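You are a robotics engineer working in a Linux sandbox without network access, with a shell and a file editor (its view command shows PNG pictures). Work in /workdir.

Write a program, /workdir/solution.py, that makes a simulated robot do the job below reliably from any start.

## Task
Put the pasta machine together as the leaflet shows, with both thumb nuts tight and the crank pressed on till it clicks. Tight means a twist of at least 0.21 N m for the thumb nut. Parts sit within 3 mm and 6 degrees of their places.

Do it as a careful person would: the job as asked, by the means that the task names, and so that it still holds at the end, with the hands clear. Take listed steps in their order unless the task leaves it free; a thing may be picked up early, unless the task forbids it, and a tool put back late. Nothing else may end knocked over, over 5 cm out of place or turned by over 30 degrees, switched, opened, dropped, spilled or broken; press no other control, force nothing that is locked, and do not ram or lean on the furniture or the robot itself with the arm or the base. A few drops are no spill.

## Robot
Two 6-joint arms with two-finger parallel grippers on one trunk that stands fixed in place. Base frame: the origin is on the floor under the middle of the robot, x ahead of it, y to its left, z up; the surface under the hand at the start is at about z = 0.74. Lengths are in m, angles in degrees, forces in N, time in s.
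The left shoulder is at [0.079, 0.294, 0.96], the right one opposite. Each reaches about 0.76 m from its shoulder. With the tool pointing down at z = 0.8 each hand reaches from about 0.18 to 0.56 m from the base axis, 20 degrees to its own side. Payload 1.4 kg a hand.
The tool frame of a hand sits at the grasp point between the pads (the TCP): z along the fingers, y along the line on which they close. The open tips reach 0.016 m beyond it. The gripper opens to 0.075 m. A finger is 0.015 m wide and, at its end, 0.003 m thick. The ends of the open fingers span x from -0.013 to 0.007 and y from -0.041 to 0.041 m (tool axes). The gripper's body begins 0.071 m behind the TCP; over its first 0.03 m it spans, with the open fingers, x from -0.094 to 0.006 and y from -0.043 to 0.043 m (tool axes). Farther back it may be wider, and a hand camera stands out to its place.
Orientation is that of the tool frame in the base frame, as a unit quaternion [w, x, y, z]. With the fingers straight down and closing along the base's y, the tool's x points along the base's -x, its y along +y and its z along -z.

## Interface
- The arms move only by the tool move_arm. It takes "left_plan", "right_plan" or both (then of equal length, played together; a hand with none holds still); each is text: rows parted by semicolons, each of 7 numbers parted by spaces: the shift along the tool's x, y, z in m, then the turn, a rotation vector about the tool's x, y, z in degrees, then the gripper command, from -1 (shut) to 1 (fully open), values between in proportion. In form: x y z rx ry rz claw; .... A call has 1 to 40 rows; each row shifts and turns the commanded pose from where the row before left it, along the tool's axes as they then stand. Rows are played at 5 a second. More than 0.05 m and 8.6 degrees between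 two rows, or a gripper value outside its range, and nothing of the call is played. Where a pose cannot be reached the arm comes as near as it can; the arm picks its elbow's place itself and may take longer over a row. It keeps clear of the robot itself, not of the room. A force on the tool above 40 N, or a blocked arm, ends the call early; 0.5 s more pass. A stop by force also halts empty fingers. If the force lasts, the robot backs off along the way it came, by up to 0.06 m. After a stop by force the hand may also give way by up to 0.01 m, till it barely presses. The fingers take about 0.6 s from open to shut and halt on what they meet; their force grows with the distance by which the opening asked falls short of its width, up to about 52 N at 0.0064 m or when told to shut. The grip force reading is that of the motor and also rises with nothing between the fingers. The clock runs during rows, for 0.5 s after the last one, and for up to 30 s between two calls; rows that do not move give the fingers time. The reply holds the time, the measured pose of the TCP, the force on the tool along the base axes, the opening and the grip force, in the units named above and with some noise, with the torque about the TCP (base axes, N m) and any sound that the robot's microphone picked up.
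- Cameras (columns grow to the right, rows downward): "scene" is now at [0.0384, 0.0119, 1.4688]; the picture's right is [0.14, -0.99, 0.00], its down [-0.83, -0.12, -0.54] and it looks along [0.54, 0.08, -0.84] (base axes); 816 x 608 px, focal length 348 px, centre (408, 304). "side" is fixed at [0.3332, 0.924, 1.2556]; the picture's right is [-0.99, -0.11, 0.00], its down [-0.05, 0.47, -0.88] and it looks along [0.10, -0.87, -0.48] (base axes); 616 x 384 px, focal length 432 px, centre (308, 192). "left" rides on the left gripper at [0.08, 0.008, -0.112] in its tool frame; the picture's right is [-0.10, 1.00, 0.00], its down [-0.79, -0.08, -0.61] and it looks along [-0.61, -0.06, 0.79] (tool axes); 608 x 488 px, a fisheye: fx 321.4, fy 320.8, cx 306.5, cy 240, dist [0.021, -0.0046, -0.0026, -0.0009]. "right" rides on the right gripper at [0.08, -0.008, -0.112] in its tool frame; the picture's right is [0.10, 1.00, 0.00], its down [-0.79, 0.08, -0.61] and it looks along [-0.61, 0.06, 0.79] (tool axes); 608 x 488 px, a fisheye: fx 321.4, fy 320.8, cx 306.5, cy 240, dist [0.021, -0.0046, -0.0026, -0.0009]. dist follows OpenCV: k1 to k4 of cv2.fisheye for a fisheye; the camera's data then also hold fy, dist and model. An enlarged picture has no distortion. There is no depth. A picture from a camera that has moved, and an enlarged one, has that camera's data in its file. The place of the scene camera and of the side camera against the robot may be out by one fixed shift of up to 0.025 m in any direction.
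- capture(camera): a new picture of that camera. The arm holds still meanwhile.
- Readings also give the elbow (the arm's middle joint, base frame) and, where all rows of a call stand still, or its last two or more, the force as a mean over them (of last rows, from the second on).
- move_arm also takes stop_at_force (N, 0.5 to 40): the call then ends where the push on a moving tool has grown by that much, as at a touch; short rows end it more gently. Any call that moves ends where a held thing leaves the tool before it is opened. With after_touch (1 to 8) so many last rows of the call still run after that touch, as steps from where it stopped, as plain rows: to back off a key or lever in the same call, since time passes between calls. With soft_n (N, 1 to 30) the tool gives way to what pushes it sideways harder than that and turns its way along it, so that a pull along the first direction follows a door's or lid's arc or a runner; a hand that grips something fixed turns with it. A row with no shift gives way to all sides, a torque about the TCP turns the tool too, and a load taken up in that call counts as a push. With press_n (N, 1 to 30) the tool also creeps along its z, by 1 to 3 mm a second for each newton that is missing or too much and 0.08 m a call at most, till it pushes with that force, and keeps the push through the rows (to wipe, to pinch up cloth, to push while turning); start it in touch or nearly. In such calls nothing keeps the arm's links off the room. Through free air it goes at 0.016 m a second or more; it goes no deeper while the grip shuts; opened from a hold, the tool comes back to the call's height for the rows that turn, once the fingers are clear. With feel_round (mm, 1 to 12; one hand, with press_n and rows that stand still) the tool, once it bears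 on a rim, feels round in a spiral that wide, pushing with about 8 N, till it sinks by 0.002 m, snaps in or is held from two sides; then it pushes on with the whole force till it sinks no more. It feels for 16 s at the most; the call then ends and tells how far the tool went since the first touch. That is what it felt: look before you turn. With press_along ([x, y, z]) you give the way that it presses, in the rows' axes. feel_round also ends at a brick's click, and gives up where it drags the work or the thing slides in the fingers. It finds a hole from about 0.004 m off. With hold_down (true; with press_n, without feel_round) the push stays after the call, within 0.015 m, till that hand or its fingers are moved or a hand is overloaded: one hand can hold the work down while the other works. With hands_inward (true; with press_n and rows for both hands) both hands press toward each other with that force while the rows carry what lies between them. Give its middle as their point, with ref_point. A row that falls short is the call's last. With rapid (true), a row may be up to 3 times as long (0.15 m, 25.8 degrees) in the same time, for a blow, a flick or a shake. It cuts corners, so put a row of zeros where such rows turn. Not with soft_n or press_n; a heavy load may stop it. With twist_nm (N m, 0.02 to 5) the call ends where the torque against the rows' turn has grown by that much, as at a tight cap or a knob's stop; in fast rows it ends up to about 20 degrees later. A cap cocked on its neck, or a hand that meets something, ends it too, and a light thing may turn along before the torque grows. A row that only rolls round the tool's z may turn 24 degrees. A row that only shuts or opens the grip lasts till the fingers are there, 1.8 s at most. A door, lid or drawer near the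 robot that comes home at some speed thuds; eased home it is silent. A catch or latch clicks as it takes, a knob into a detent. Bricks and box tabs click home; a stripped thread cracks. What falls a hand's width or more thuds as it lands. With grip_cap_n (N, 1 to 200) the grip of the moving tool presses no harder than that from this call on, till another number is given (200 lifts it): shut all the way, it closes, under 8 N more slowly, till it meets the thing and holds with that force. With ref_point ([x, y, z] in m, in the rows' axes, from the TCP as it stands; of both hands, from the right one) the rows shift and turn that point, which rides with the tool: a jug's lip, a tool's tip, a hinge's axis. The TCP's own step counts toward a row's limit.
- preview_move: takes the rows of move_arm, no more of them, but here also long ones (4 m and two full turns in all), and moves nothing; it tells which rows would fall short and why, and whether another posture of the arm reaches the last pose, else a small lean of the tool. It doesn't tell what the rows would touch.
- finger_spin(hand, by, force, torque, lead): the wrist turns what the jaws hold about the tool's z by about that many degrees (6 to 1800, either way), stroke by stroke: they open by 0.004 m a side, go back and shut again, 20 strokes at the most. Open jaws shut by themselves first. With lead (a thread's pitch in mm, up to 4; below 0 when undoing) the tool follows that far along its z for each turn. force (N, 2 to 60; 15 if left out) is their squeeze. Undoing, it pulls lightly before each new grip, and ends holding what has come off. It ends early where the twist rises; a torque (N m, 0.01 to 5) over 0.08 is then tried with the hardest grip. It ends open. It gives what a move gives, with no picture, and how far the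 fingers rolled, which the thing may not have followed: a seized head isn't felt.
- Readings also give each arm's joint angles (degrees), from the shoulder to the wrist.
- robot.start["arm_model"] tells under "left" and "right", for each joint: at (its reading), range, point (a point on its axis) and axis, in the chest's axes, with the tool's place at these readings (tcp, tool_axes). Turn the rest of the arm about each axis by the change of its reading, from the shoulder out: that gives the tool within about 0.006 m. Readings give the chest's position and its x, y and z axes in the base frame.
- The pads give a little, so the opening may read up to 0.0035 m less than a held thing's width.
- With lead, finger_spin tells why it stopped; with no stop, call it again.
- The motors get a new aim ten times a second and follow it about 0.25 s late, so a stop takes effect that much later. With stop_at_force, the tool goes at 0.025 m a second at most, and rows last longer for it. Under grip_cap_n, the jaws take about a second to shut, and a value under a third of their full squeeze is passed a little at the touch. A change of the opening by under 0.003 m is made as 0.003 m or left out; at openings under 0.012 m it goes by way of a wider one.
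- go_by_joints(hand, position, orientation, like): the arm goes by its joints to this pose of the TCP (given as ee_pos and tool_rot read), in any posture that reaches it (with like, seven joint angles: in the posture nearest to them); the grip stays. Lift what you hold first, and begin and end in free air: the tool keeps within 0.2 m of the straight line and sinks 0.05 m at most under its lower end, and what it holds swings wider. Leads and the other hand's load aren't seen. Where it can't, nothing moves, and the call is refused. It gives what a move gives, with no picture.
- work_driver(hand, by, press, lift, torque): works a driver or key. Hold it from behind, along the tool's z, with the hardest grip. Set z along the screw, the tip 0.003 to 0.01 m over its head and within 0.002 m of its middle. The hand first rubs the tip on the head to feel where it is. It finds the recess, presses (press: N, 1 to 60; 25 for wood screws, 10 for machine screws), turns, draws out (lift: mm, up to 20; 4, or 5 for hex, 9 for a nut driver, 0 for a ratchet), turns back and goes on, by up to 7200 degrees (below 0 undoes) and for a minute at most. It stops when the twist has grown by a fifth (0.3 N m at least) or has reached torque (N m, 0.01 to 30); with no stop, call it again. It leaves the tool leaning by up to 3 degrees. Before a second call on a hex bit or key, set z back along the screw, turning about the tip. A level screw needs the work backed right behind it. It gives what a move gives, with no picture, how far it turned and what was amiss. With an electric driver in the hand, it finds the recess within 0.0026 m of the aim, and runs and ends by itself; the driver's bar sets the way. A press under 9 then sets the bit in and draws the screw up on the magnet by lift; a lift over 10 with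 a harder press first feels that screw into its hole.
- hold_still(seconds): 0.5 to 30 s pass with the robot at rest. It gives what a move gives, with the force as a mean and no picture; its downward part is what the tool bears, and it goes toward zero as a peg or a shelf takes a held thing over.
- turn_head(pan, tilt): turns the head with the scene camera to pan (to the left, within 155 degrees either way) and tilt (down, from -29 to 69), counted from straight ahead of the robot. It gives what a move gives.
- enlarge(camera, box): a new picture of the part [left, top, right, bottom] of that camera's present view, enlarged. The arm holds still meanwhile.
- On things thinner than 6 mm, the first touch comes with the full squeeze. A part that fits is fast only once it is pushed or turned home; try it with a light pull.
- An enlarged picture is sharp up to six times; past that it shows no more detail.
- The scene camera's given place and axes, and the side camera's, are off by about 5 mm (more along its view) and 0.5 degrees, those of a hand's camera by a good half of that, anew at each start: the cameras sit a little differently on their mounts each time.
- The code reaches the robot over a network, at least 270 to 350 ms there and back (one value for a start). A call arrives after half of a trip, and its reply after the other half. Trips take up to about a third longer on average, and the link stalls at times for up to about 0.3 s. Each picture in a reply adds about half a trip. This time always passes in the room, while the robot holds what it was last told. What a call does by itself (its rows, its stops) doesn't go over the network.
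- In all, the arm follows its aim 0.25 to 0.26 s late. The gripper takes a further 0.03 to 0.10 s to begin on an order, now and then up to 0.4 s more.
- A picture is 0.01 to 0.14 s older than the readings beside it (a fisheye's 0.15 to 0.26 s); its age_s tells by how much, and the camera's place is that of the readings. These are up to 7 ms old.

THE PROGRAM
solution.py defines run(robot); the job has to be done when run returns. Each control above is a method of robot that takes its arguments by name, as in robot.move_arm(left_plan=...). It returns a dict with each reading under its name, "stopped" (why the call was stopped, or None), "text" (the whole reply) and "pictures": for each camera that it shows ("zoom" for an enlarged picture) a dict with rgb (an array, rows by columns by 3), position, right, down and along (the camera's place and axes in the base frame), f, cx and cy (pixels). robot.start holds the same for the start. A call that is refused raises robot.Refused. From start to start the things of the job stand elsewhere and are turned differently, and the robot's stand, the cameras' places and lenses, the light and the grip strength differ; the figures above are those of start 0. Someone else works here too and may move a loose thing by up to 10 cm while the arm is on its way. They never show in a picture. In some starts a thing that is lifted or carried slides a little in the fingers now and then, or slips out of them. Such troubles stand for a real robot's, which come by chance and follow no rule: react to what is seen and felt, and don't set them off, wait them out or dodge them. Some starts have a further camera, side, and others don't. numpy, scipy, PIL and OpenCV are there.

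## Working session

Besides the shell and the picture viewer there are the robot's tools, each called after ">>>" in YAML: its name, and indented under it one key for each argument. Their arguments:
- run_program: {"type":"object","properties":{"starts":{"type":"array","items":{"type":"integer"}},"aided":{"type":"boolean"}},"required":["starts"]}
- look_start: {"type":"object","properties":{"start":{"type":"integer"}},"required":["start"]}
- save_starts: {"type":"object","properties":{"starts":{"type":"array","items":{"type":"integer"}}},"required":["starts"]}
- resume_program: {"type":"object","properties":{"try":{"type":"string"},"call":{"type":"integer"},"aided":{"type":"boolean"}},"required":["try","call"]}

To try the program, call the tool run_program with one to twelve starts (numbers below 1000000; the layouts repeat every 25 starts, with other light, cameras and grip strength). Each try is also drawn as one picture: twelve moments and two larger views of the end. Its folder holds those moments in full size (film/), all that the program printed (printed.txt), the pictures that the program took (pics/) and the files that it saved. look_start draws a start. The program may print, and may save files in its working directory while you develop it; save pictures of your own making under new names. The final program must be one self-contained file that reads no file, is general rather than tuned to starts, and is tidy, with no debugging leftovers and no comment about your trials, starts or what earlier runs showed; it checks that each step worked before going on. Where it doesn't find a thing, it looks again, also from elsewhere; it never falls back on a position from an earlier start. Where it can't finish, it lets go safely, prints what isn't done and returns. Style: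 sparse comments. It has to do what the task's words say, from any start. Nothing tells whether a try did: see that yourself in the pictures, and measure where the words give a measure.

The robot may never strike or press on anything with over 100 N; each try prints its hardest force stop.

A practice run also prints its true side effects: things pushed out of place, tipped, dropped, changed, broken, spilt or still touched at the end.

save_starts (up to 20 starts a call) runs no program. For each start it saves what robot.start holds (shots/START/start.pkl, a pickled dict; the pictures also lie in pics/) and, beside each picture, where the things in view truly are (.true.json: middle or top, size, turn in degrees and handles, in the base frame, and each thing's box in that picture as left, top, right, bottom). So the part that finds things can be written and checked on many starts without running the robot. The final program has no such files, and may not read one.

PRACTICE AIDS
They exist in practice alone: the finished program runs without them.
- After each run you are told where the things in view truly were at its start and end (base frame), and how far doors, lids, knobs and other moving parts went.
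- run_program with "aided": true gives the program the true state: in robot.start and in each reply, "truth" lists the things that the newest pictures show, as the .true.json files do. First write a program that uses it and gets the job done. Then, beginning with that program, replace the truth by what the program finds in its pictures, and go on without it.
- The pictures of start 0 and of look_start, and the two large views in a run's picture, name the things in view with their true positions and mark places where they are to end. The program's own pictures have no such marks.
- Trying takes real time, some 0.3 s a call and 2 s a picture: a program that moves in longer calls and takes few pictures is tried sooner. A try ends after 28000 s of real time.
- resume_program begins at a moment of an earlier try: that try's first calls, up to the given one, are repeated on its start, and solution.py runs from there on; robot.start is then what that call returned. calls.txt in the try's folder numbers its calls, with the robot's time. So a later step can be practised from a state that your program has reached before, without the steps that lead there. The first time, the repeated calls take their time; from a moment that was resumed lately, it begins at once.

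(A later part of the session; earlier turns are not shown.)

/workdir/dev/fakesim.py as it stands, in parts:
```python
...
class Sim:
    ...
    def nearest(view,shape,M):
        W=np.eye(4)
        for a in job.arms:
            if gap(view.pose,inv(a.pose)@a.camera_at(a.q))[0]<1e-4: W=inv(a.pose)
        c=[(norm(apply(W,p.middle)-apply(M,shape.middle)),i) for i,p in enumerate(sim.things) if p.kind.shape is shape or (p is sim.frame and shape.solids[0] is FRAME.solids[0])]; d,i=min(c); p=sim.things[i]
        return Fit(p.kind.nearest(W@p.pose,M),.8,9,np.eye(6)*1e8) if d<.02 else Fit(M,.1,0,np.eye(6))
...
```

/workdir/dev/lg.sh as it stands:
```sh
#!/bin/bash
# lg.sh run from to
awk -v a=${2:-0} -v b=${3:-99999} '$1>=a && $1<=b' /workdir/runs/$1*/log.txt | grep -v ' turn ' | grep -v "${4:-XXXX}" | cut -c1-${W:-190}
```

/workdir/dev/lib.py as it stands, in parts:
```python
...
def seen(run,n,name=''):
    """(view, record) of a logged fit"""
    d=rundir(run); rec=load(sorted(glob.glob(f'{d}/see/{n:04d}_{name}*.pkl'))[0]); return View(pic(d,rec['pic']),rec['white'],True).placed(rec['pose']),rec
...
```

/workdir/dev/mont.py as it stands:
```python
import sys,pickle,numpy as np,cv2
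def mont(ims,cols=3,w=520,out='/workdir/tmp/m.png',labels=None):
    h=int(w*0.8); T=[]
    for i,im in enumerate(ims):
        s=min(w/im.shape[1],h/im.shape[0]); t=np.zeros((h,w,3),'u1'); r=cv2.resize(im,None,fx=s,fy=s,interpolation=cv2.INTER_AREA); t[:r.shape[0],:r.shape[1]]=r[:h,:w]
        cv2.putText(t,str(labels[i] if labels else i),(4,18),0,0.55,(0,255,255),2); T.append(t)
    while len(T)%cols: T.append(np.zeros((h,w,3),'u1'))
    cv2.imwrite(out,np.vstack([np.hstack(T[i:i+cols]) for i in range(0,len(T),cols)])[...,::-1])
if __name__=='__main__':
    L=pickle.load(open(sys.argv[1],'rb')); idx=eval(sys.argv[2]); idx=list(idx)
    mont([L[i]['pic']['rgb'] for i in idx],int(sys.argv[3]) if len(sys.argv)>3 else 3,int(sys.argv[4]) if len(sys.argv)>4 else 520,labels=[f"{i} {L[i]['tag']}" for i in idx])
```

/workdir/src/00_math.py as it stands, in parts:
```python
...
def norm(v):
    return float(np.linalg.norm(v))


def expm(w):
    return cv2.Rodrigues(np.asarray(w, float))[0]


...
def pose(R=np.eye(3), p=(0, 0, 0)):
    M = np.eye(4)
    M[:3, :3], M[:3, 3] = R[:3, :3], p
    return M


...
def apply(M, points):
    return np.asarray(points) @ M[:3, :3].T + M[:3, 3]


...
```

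View /workdir/tmp/m.png

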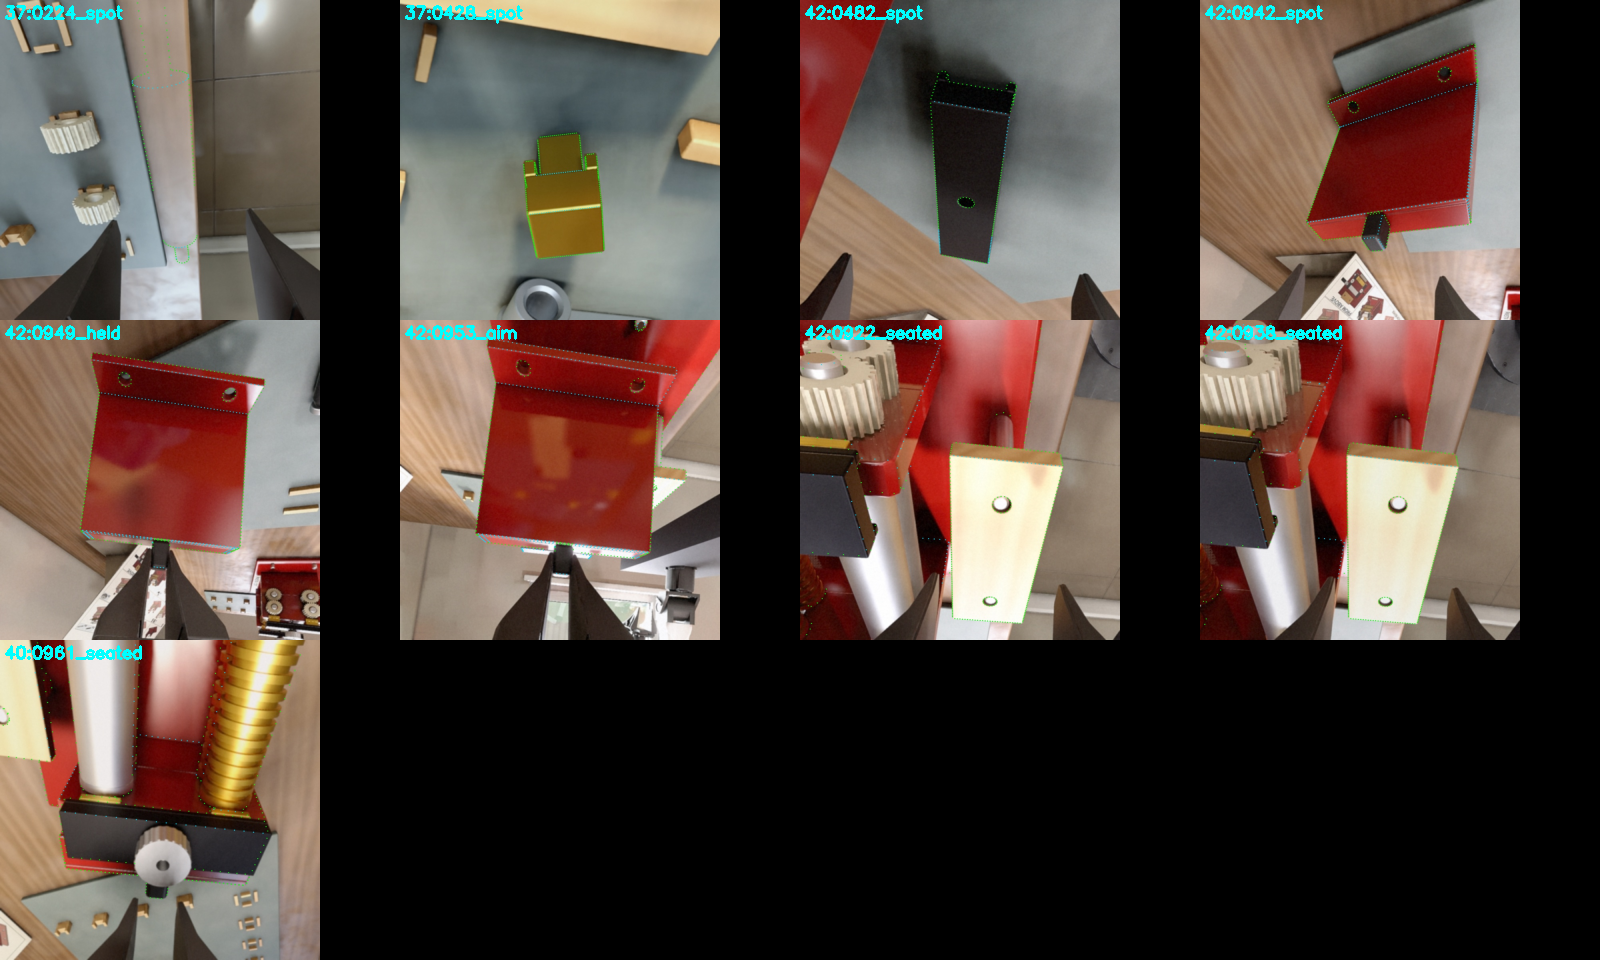

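```bash
cd /workdir/dev; cat > t_held.py <<'E'
from lib import *
import re
np.set_printoptions(precision=1,suppress=True,linewidth=170)
cases=[]
for d in sorted(glob.glob('/workdir/runs/039_*')):
    prev=None
    for l in open(d+'/log.txt'):
        w=l.split()
        if len(w)>1 and w[1]=='lifted': prev='first'
        if w[1:3]==['SEE','held']:
            n=int(w[0]); name=re.match(r'.*SEE held ([a-z ]+) ',l).group(1); g=re.findall(r'\[([^\]]*)\]',l); ch,rot=(np.array(x.split(),float) for x in g)
            if prev!='first' and (norm(ch)>1.5 or norm(rot)>2.5): cases.append((d,n,name,prev,ch,rot))
            prev=n
pickle.dump(cases,open('/tmp/cases.pkl','wb'))
def total(view,shape,f,others): return f.evidence and (f.evidence/(f.support-.25))**2
for d,n,name,prev,ch,rot in cases:
    v,r=seen(d,n,'held'); sh,M=r['items'][0]; k=KINDS[name]
    mid=apply(M,sh.middle)-ch*MM; P=seen(d,prev,'held')[1]['items'][0][1]
    R=expm(-np.radians(rot))@k.nearest(M,P)[:3,:3]; held=pose(R,mid-R@sh.middle)
    a=fit(v,sh,held,(.4,.4,.4,.7,.7,.7),r['others'],.4*MM); b=fit(v,sh,M,(.4,.4,.4,.7,.7,.7),r['others'],.4*MM)
    Wa,Wb=total(v,sh,a,0),total(v,sh,b,0)
    print(d[-2:],n,name[:6],ch,rot,f'stay {a.support:.2f} W{Wa:.0f} sum{a.support*Wa:.0f} | moved {b.support:.2f} W{Wb:.0f} sum{b.support*Wb:.0f}')
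E
python3 t_held.py
```

```text
35 93 groove [ 0.8 -0.1  3.2] [-0.1 -1.1 -0.4] stay 0.21 W87 sum18 | moved 0.54 W90 sum48
35 486 nut [ 0.1 -0.1  1.6] [ 0.1 -1.3  0. ] stay 0.68 W127 sum86 | moved 0.69 W126 sum87
35 626 nut [ 0.4 -0.1 -0.3] [ 0.6  3.7 -0.2] stay 0.60 W119 sum72 | moved 0.72 W119 sum86
36 91 groove [ 0.3  0.2 -1.8] [0.  1.3 0.1] stay 0.45 W89 sum40 | moved 0.56 W87 sum49
36 212 smooth [ 1.9  0.3 -0.5] [0.1 0.1 0.3] stay 0.35 W76 sum26 | moved 0.53 W77 sum41
36 223 smooth [-1.1 -0.5  3.5] [-0.1 -1.1 -0.3] stay 0.28 W44 sum12 | moved 0.43 W40 sum17
36 326 block [-5.6 -0.   5.6] [ 0.2 -6.8 -0.2] stay 0.63 W73 sum46 | moved 0.87 W47 sum41
36 332 block [-0.9  0.   1.4] [ 0.1 -0.3 -0.1] stay 0.70 W59 sum41 | moved 0.67 W59 sum40
36 414 block [-1.2 -0.2  1.2] [ 0.3 -1.1 -0.5] stay 0.40 W74 sum30 | moved 0.46 W73 sum34
36 418 block [-0.9 -0.2  1.5] [-0.6  0.1  0.5] stay 0.53 W76 sum40 | moved 0.59 W76 sum45
36 979 guard [2.9 0.1 5.2] [ 0.1 -2.4 -0.1] stay 0.38 W371 sum141 | moved 0.74 W318 sum234
36 998 guard [3.2 0.4 1.6] [-0.1 -1.5 -0.1] stay 0.53 W104 sum55 | moved 0.78 W104 sum81
36 1045 crank [0.3 0.  0.5] [-1.6  2.2 -0.5] stay 0.54 W203 sum110 | moved 0.43 W281 sum121
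36 1051 crank [-0.5 -0.  -2.7] [ 1.1 -7.2  0.7] stay 0.44 W246 sum109 | moved 0.54 W201 sum108
36 1055 crank [ 0.3 -0.1  0.7] [ 0.3  5.3 -0.5] stay 0.48 W218 sum104 | moved 0.45 W271 sum123
37 145 groove [ 0.2  0.2 -1.9] [-0.  -0.7 -0.1] stay 0.53 W82 sum44 | moved 0.55 W82 sum45
37 216 gear [-0.1  0.2  0.7] [-0.   2.5  0.6] stay 0.37 W32 sum12 | moved 0.40 W31 sum13
37 261 smooth [ 0.7  0.2 -2.6] [-0.  -2.3 -0.1] stay 0.44 W90 sum40 | moved 0.49 W92 sum45
37 289 groove [ 0.2  0.3 -1.9] [-0.  -0.6 -0.1] stay 0.55 W81 sum45 | moved 0.60 W81 sum49
37 979 crank [-0.3  0.2 -1.3] [-2.1 -2.   0.5] stay 0.31 W143 sum44 | moved 0.49 W145 sum71
39 229 groove [ 0.3  0.1 -1.9] [-0.   1.4  0.1] stay 0.49 W96 sum47 | moved 0.47 W94 sum45
39 266 smooth [-0.7 -0.1  1.4] [-0.1 -0.5 -0.2] stay 0.39 W41 sum16 | moved 0.52 W42 sum21
39 516 block [-0.9 -0.2 -1.3] [-0.8 -5.7  0.7] stay 0.80 W147 sum118 | moved 0.70 W115 sum81
39 550 block [ 2.4 -0.1 -2.8] [-0.1  0.8  0.4] stay 0.49 W87 sum43 | moved 0.66 W96 sum63
39 556 block [ 1.2  0.1 -1.9] [ 0.3 -0.1  0. ] stay 0.51 W80 sum41 | moved 0.59 W81 sum48
39 697 block [-0.8  0.1  1.9] [-0.4  0.5  0.1] stay 0.63 W66 sum41 | moved 0.76 W69 sum53
40 162 groove [ 0.2 -0.1 -0.4] [ 0.  -2.6 -0.1] stay 0.38 W47 sum18 | moved 0.46 W47 sum22
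40 211 gear [ 0.9 -0.1 -1.6] [-0.  -0.6  0.2] stay 0.48 W126 sum60 | moved 0.49 W148 sum72
40 243 smooth [-0.  -0.  -2.1] [-0. -1. -0.] stay 0.47 W75 sum36 | moved 0.51 W78 sum40
40 284 groove [ 1.2 -0.3 -1.1] [0.2 0.1 0.3] stay 0.37 W43 sum16 | moved 0.38 W45 sum17
40 399 block [-0.1  0.  -0.2] [-0.1 -2.8  0.4] stay 0.59 W96 sum56 | moved 0.73 W96 sum71
40 494 keeper [ 0.7 -0.1  1.6] [-0.   2.9  0.1] stay 0.47 W101 sum48 | moved 0.66 W104 sum69
40 736 nut [-0.2  0.1  1.4] [-0.1 -2.7  0.4] stay 0.52 W124 sum64 | moved 0.59 W118 sum69
40 957 guard [ 1.6 -0.1  0.5] [ 0.5  1.6 -0.7] stay 0.55 W73 sum41 | moved 0.56 W71 sum40
42 194 gear [ 0.7  0.2 -1.5] [-0.  -0.7 -0. ] stay 0.48 W142 sum67 | moved 0.49 W144 sum71
42 251 groove [-0.2  0.2 -3.8] [-0.  -2.  -0.1] stay 0.48 W82 sum39 | moved 0.53 W83 sum44
42 377 block [ 1.   0.  -1.2] [-0.3  2.3 -0.3] stay 0.62 W58 sum36 | moved 0.70 W56 sum40
45 205 drive  [-0.7 -0.1  3.2] [-0.1 -1.2 -0.4] stay 0.41 W74 sum30 | moved 0.49 W77 sum38
45 287 smooth [ 0.8 -0.1 -3.8] [0.2 1.1 0.5] stay 0.39 W72 sum28 | moved 0.49 W70 sum34
45 322 groove [ 0.1 -1.  -2. ] [0.  1.1 0.8] stay 0.38 W76 sum29 | moved 0.42 W77 sum32
45 452 block [-2.1 -0.1  3.8] [-0.5 -4.4  0. ] stay 0.44 W68 sum30 | moved 0.65 W56 sum36
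45 502 block [-1.8 -0.1  3.1] [ 0.2 -0.3 -0.1] stay 0.61 W59 sum36 | moved 0.63 W55 sum34
45 514 block [ 1.1 -0.1 -1.6] [0.1 0.6 0.1] stay 0.40 W52 sum21 | moved 0.43 W54 sum23
45 575 block [0.8 0.  0.5] [-1.   3.9  0.9] stay 0.50 W124 sum62 | moved 0.62 W117 sum72
45 605 block [-1.2  0.1 -0.8] [-0.2 -5.   0.2] stay 0.43 W66 sum28 | moved 0.57 W41 sum24
45 1057 crank [-1.3  0.8  2.3] [ 0.5 -2.1 -0.7] stay 0.41 W125 sum51 | moved 0.42 W132 sum55
47 80 groove [-0.6  0.1 -1.8] [-0.  -1.5 -0.1] stay 0.50 W84 sum42 | moved 0.51 W87 sum45
47 110 drive  [ 0.3  0.1 -1.5] [0.  1.6 0.1] stay 0.43 W71 sum31 | moved 0.51 W68 sum34
47 211 smooth [ 0.3 -0.  -2.1] [0.1 1.3 0.3] stay 0.39 W80 sum31 | moved 0.46 W76 sum35
47 222 smooth [ 1.5 -0.1 -0.6] [ 0.  -0.   0.1] stay 0.33 W39 sum13 | moved 0.39 W37 sum14
47 864 crank [-0.1 -0.4 -3.1] [-0.2 -5.9  0.4] stay 0.41 W278 sum114 | moved 0.44 W215 sum94
47 868 crank [-0.3  0.1  3.1] [-1.2  4.  -0.5] stay 0.48 W207 sum98 | moved 0.53 W179 sum95
```

```bash
cd /workdir; grep -n "evidence\|information" src/*.py | cut -c1-140; cat dev/ed.py; W=150 dev/lg.sh 039_start39 395 408;  W=150 dev/lg.sh 039_start39 466 520 'way ' | awk '{print}' | head -70
```

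```text
src/20_vision.py:206:Fit = namedtuple("Fit", "pose support evidence information")
src/20_vision.py:231:            information = J.T @ (J * weights[:, None])
src/20_vision.py:233:            step = np.linalg.solve(information + prior, J.T @ (weights * aims) - prior @ away)
src/20_vision.py:236:    return Fit(M, support, (support - 0.25) * np.sqrt(line.weights.sum()), information)
src/20_vision.py:274:        return found.evidence - 0.03 * min(norm(away / scale), 7) ** 2
def sub(f,a,b,n=1):
    f='/workdir/src/'+f if not f.startswith('/') else f
    s=open(f).read(); assert a in s,(f,a); open(f,'w').write(s.replace(a,b,n))
def between(f,a,b,new):
    f='/workdir/src/'+f if not f.startswith('/') else f
    s=open(f).read(); i=s.index(a); j=s.index(b,i+1) if b else len(s); open(f,'w').write(s[:i]+new+s[j:])
395 peck 1 0.47 -> 1.73 [0.46 0.42 0.00] [0.74 -0.75 0.00] [-0.36 0.19 0.39]
396 shove 0.07278 [0.75 -0.86 0.00]
397 SEE held block 0.68 [0.77 -0.03 -0.90] [-0.01 1.77 -0.17] 0.71 0.13
397 SEE aim 0.53 [-0.72 -0.24 -0.78] [-0.19 0.00 0.08]
397 home? 0.83 [0.30 -0.38 0.00]
401 SEE seated front gear side block 0.69 [-0.07 -1.34 1.48] [-2.37 0.09 0.25] 0.79
401 MARK front gear side block t=687 real=872 cpu=111
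401 plan back gear side block [0.22 -0.24 0.75] 8.07 (0 11) False
401 way right 1 28.16 1 42.07 42.07 5.00 1
402 way left 1 42.07 11 6.32 24.62 3.00 1
406 SETBACK the left arm was stopped: left hand out of reach, approached as far as the arm can
406 way left 11 24.64 1 42.07 42.07 5.00 1
466 peck 14 1.26 -> 5.87 [1.34 1.90 0.00] [0.78 0.19 0.00] [0.19 -0.11 -1.42]
467 peck 15 -1.13 -> 6.20 [0.31 -2.38 -0.00] [-0.51 -0.20 0.00] [0.93 -0.51 0.61]
468 shove 4.83 [-0.59 0.04 0.00]
469 SEE held block 0.56 [-0.01 0.02 0.01] [0.17 -0.01 0.04] 1.00 0.50
469 SEE aim 0.53 [-0.45 -0.49 -0.20] [0.08 -0.05 -0.08]
469 level 5.02 [-1.19 0.32 0.00]
470 peck 16 -1.98 -> 5.18 [-1.90 1.60 0.00] [-0.68 0.44 0.00] [0.40 -0.92 0.82]
475 SEE held block 0.62 [-0.07 -0.07 0.20] [-0.06 0.18 0.26] 1.00 0.50
475 SEE aim 0.54 [0.49 -0.53 0.68] [-0.24 0.07 -0.06]
479 hover 20.64 [0.06 -0.15 0.00] [-0.47 0.14 0.84 -0.92 -0.22 -0.51]
480 SEE held block 0.64 [0.06 0.02 -0.20] [0.31 -0.22 -0.03] 1.00 0.50
480 SEE aim 0.54 [-0.26 -0.22 0.05] [-0.03 -0.03 -0.03]
480 MARK hover t=842 real=1077 cpu=133
481 peck 0 8.00 -> 7.18 [-0.00 0.00 0.00] [-0.79 -0.68 0.00] [0.40 0.06 0.26]
482 peck 0 -5.00 -> 4.95 [-0.00 0.00 0.00] [0.79 -0.35 0.00] [0.72 -1.33 0.08]
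483 peck 1 -2.05 -> 4.92 [0.46 0.42 0.00] [0.35 -0.27 0.00] [0.32 -0.58 0.26]
484 shove 4.70 [-0.48 -0.44 0.00]
485 peck 2 -2.30 -> 5.00 [-0.08 -0.87 0.00] [-0.28 -0.46 0.00] [0.87 -0.97 -0.24]
486 peck 3 -2.00 -> 4.76 [-0.65 0.85 0.00] [-0.96 0.01 0.00] [0.47 -1.08 -0.44]
487 shove 4.26 [-1.57 -0.21 0.00]
488 SEE held block 0.60 [0.02 -0.03 -0.01] [0.01 0.02 -0.05] 1.00 0.50
488 SEE aim 0.54 [-0.55 0.81 -0.80] [0.32 -0.04 0.16]
488 level 5.06 [-0.95 0.58 0.00]
489 peck 4 -1.94 -> 5.86 [1.22 -0.22 -0.00] [0.90 0.35 0.00] [0.32 -1.42 0.43]
490 peck 5 -1.14 -> 5.87 [-1.17 -0.74 0.00] [0.71 0.56 0.00] [0.63 -1.35 0.63]
491 shove 5.43 [-0.19 0.42 0.00]
492 peck 6 -1.57 -> 5.74 [0.39 1.47 0.00] [-0.10 0.57 0.00] [0.52 -0.72 -0.41]
493 peck 7 -1.26 -> 6.28 [0.76 -1.46 -0.00] [0.65 0.33 0.00] [0.86 -1.03 -0.20]
494 shove 5.02 [-0.08 0.19 0.00]
495 SEE held block 0.61 [0.09 -0.02 -0.14] [0.17 -0.03 0.06] 1.00 0.50
495 SEE aim 0.53 [0.25 0.19 -0.04] [-0.04 0.06 -0.07]
495 level 5.15 [0.15 0.02 0.00]
496 peck 8 -1.85 -> 5.86 [-1.65 0.60 0.00] [-0.44 0.58 0.00] [0.71 -1.23 0.62]
497 peck 9 -1.14 -> 5.64 [1.72 0.71 0.00] [1.29 0.43 0.00] [0.68 -0.65 0.54]
498 shove 5.37 [0.72 0.40 0.00]
499 peck 10 -1.63 -> 6.09 [-0.83 -1.78 0.00] [0.08 -0.28 0.00] [1.27 -0.82 -0.84]
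500 peck 11 -0.91 -> 6.17 [-0.61 1.96 0.00] [-0.58 0.70 0.00] [0.87 -0.82 -0.07]
501 shove 5.91 [-1.00 0.56 0.00]
502 SEE held block 0.62 [0.00 -0.03 0.02] [0.02 0.02 0.13] 1.00 0.50
502 SEE aim 0.53 [0.16 -0.38 0.69] [-0.11 0.02 0.03]
502 level 5.23 [-1.29 0.32 0.00]
503 peck 12 -1.77 -> 5.19 [1.86 -1.08 -0.00] [0.56 -0.21 0.00] [1.11 -1.06 1.13]
504 peck 13 -1.81 -> 5.74 [-2.18 -0.48 0.00] [-2.74 -0.21 0.00] [1.08 -0.78 -0.17]
505 shove 5.22 [-3.17 -0.27 0.00]
506 peck 14 -1.78 -> 5.31 [1.34 1.90 0.00] [0.63 0.48 0.00] [0.41 -0.12 -1.31]
507 peck 15 -1.69 -> 5.34 [0.31 -2.38 -0.00] [2.61 -1.06 0.00] [1.07 -1.73 0.34]
508 shove 4.37 [1.04 -0.61 0.00]
509 SEE held block 0.60 [-0.11 0.08 0.09] [0.20 -0.08 -0.13] 1.00 0.50
509 SEE aim 0.54 [-1.19 -0.60 -0.86] [0.14 0.06 -0.18]
509 level 5.16 [0.10 0.28 0.00]
510 peck 16 -1.84 -> 5.90 [-1.90 1.60 0.00] [-1.81 1.31 0.00] [0.54 -1.25 1.11]
511 peck 17 -1.10 -> 6.51 [2.55 0.10 0.00] [-0.06 1.04 0.00] [1.19 -0.39 -0.66]
512 shove 5.31 [-0.54 0.73 0.00]
513 SETBACK the back gear side block does not go in
516 SEE held block 0.68 [-0.89 -0.24 -1.30] [-0.84 -5.69 0.68] 1.00 0.50
520 laid 0 [3.51 -3.99 4.43]
```

```bash
cd /workdir; wc -l src/*.py; df -h . | tail -1
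```

```text
   100 src/00_math.py
   196 src/10_shape.py
   117 src/15_parts.py
   284 src/20_vision.py
   169 src/25_search.py
    71 src/30_kin.py
    70 src/35_hand.py
   216 src/40_arm.py
   220 src/50_scene.py
    88 src/60_grips.py
   224 src/65_plan.py
   132 src/67_stand.py
   231 src/70_moves.py
   217 src/75_hands.py
   309 src/80_fit.py
   140 src/90_job.py
  2784 total
/dev/vda        252G   14G   68G  17% /
```

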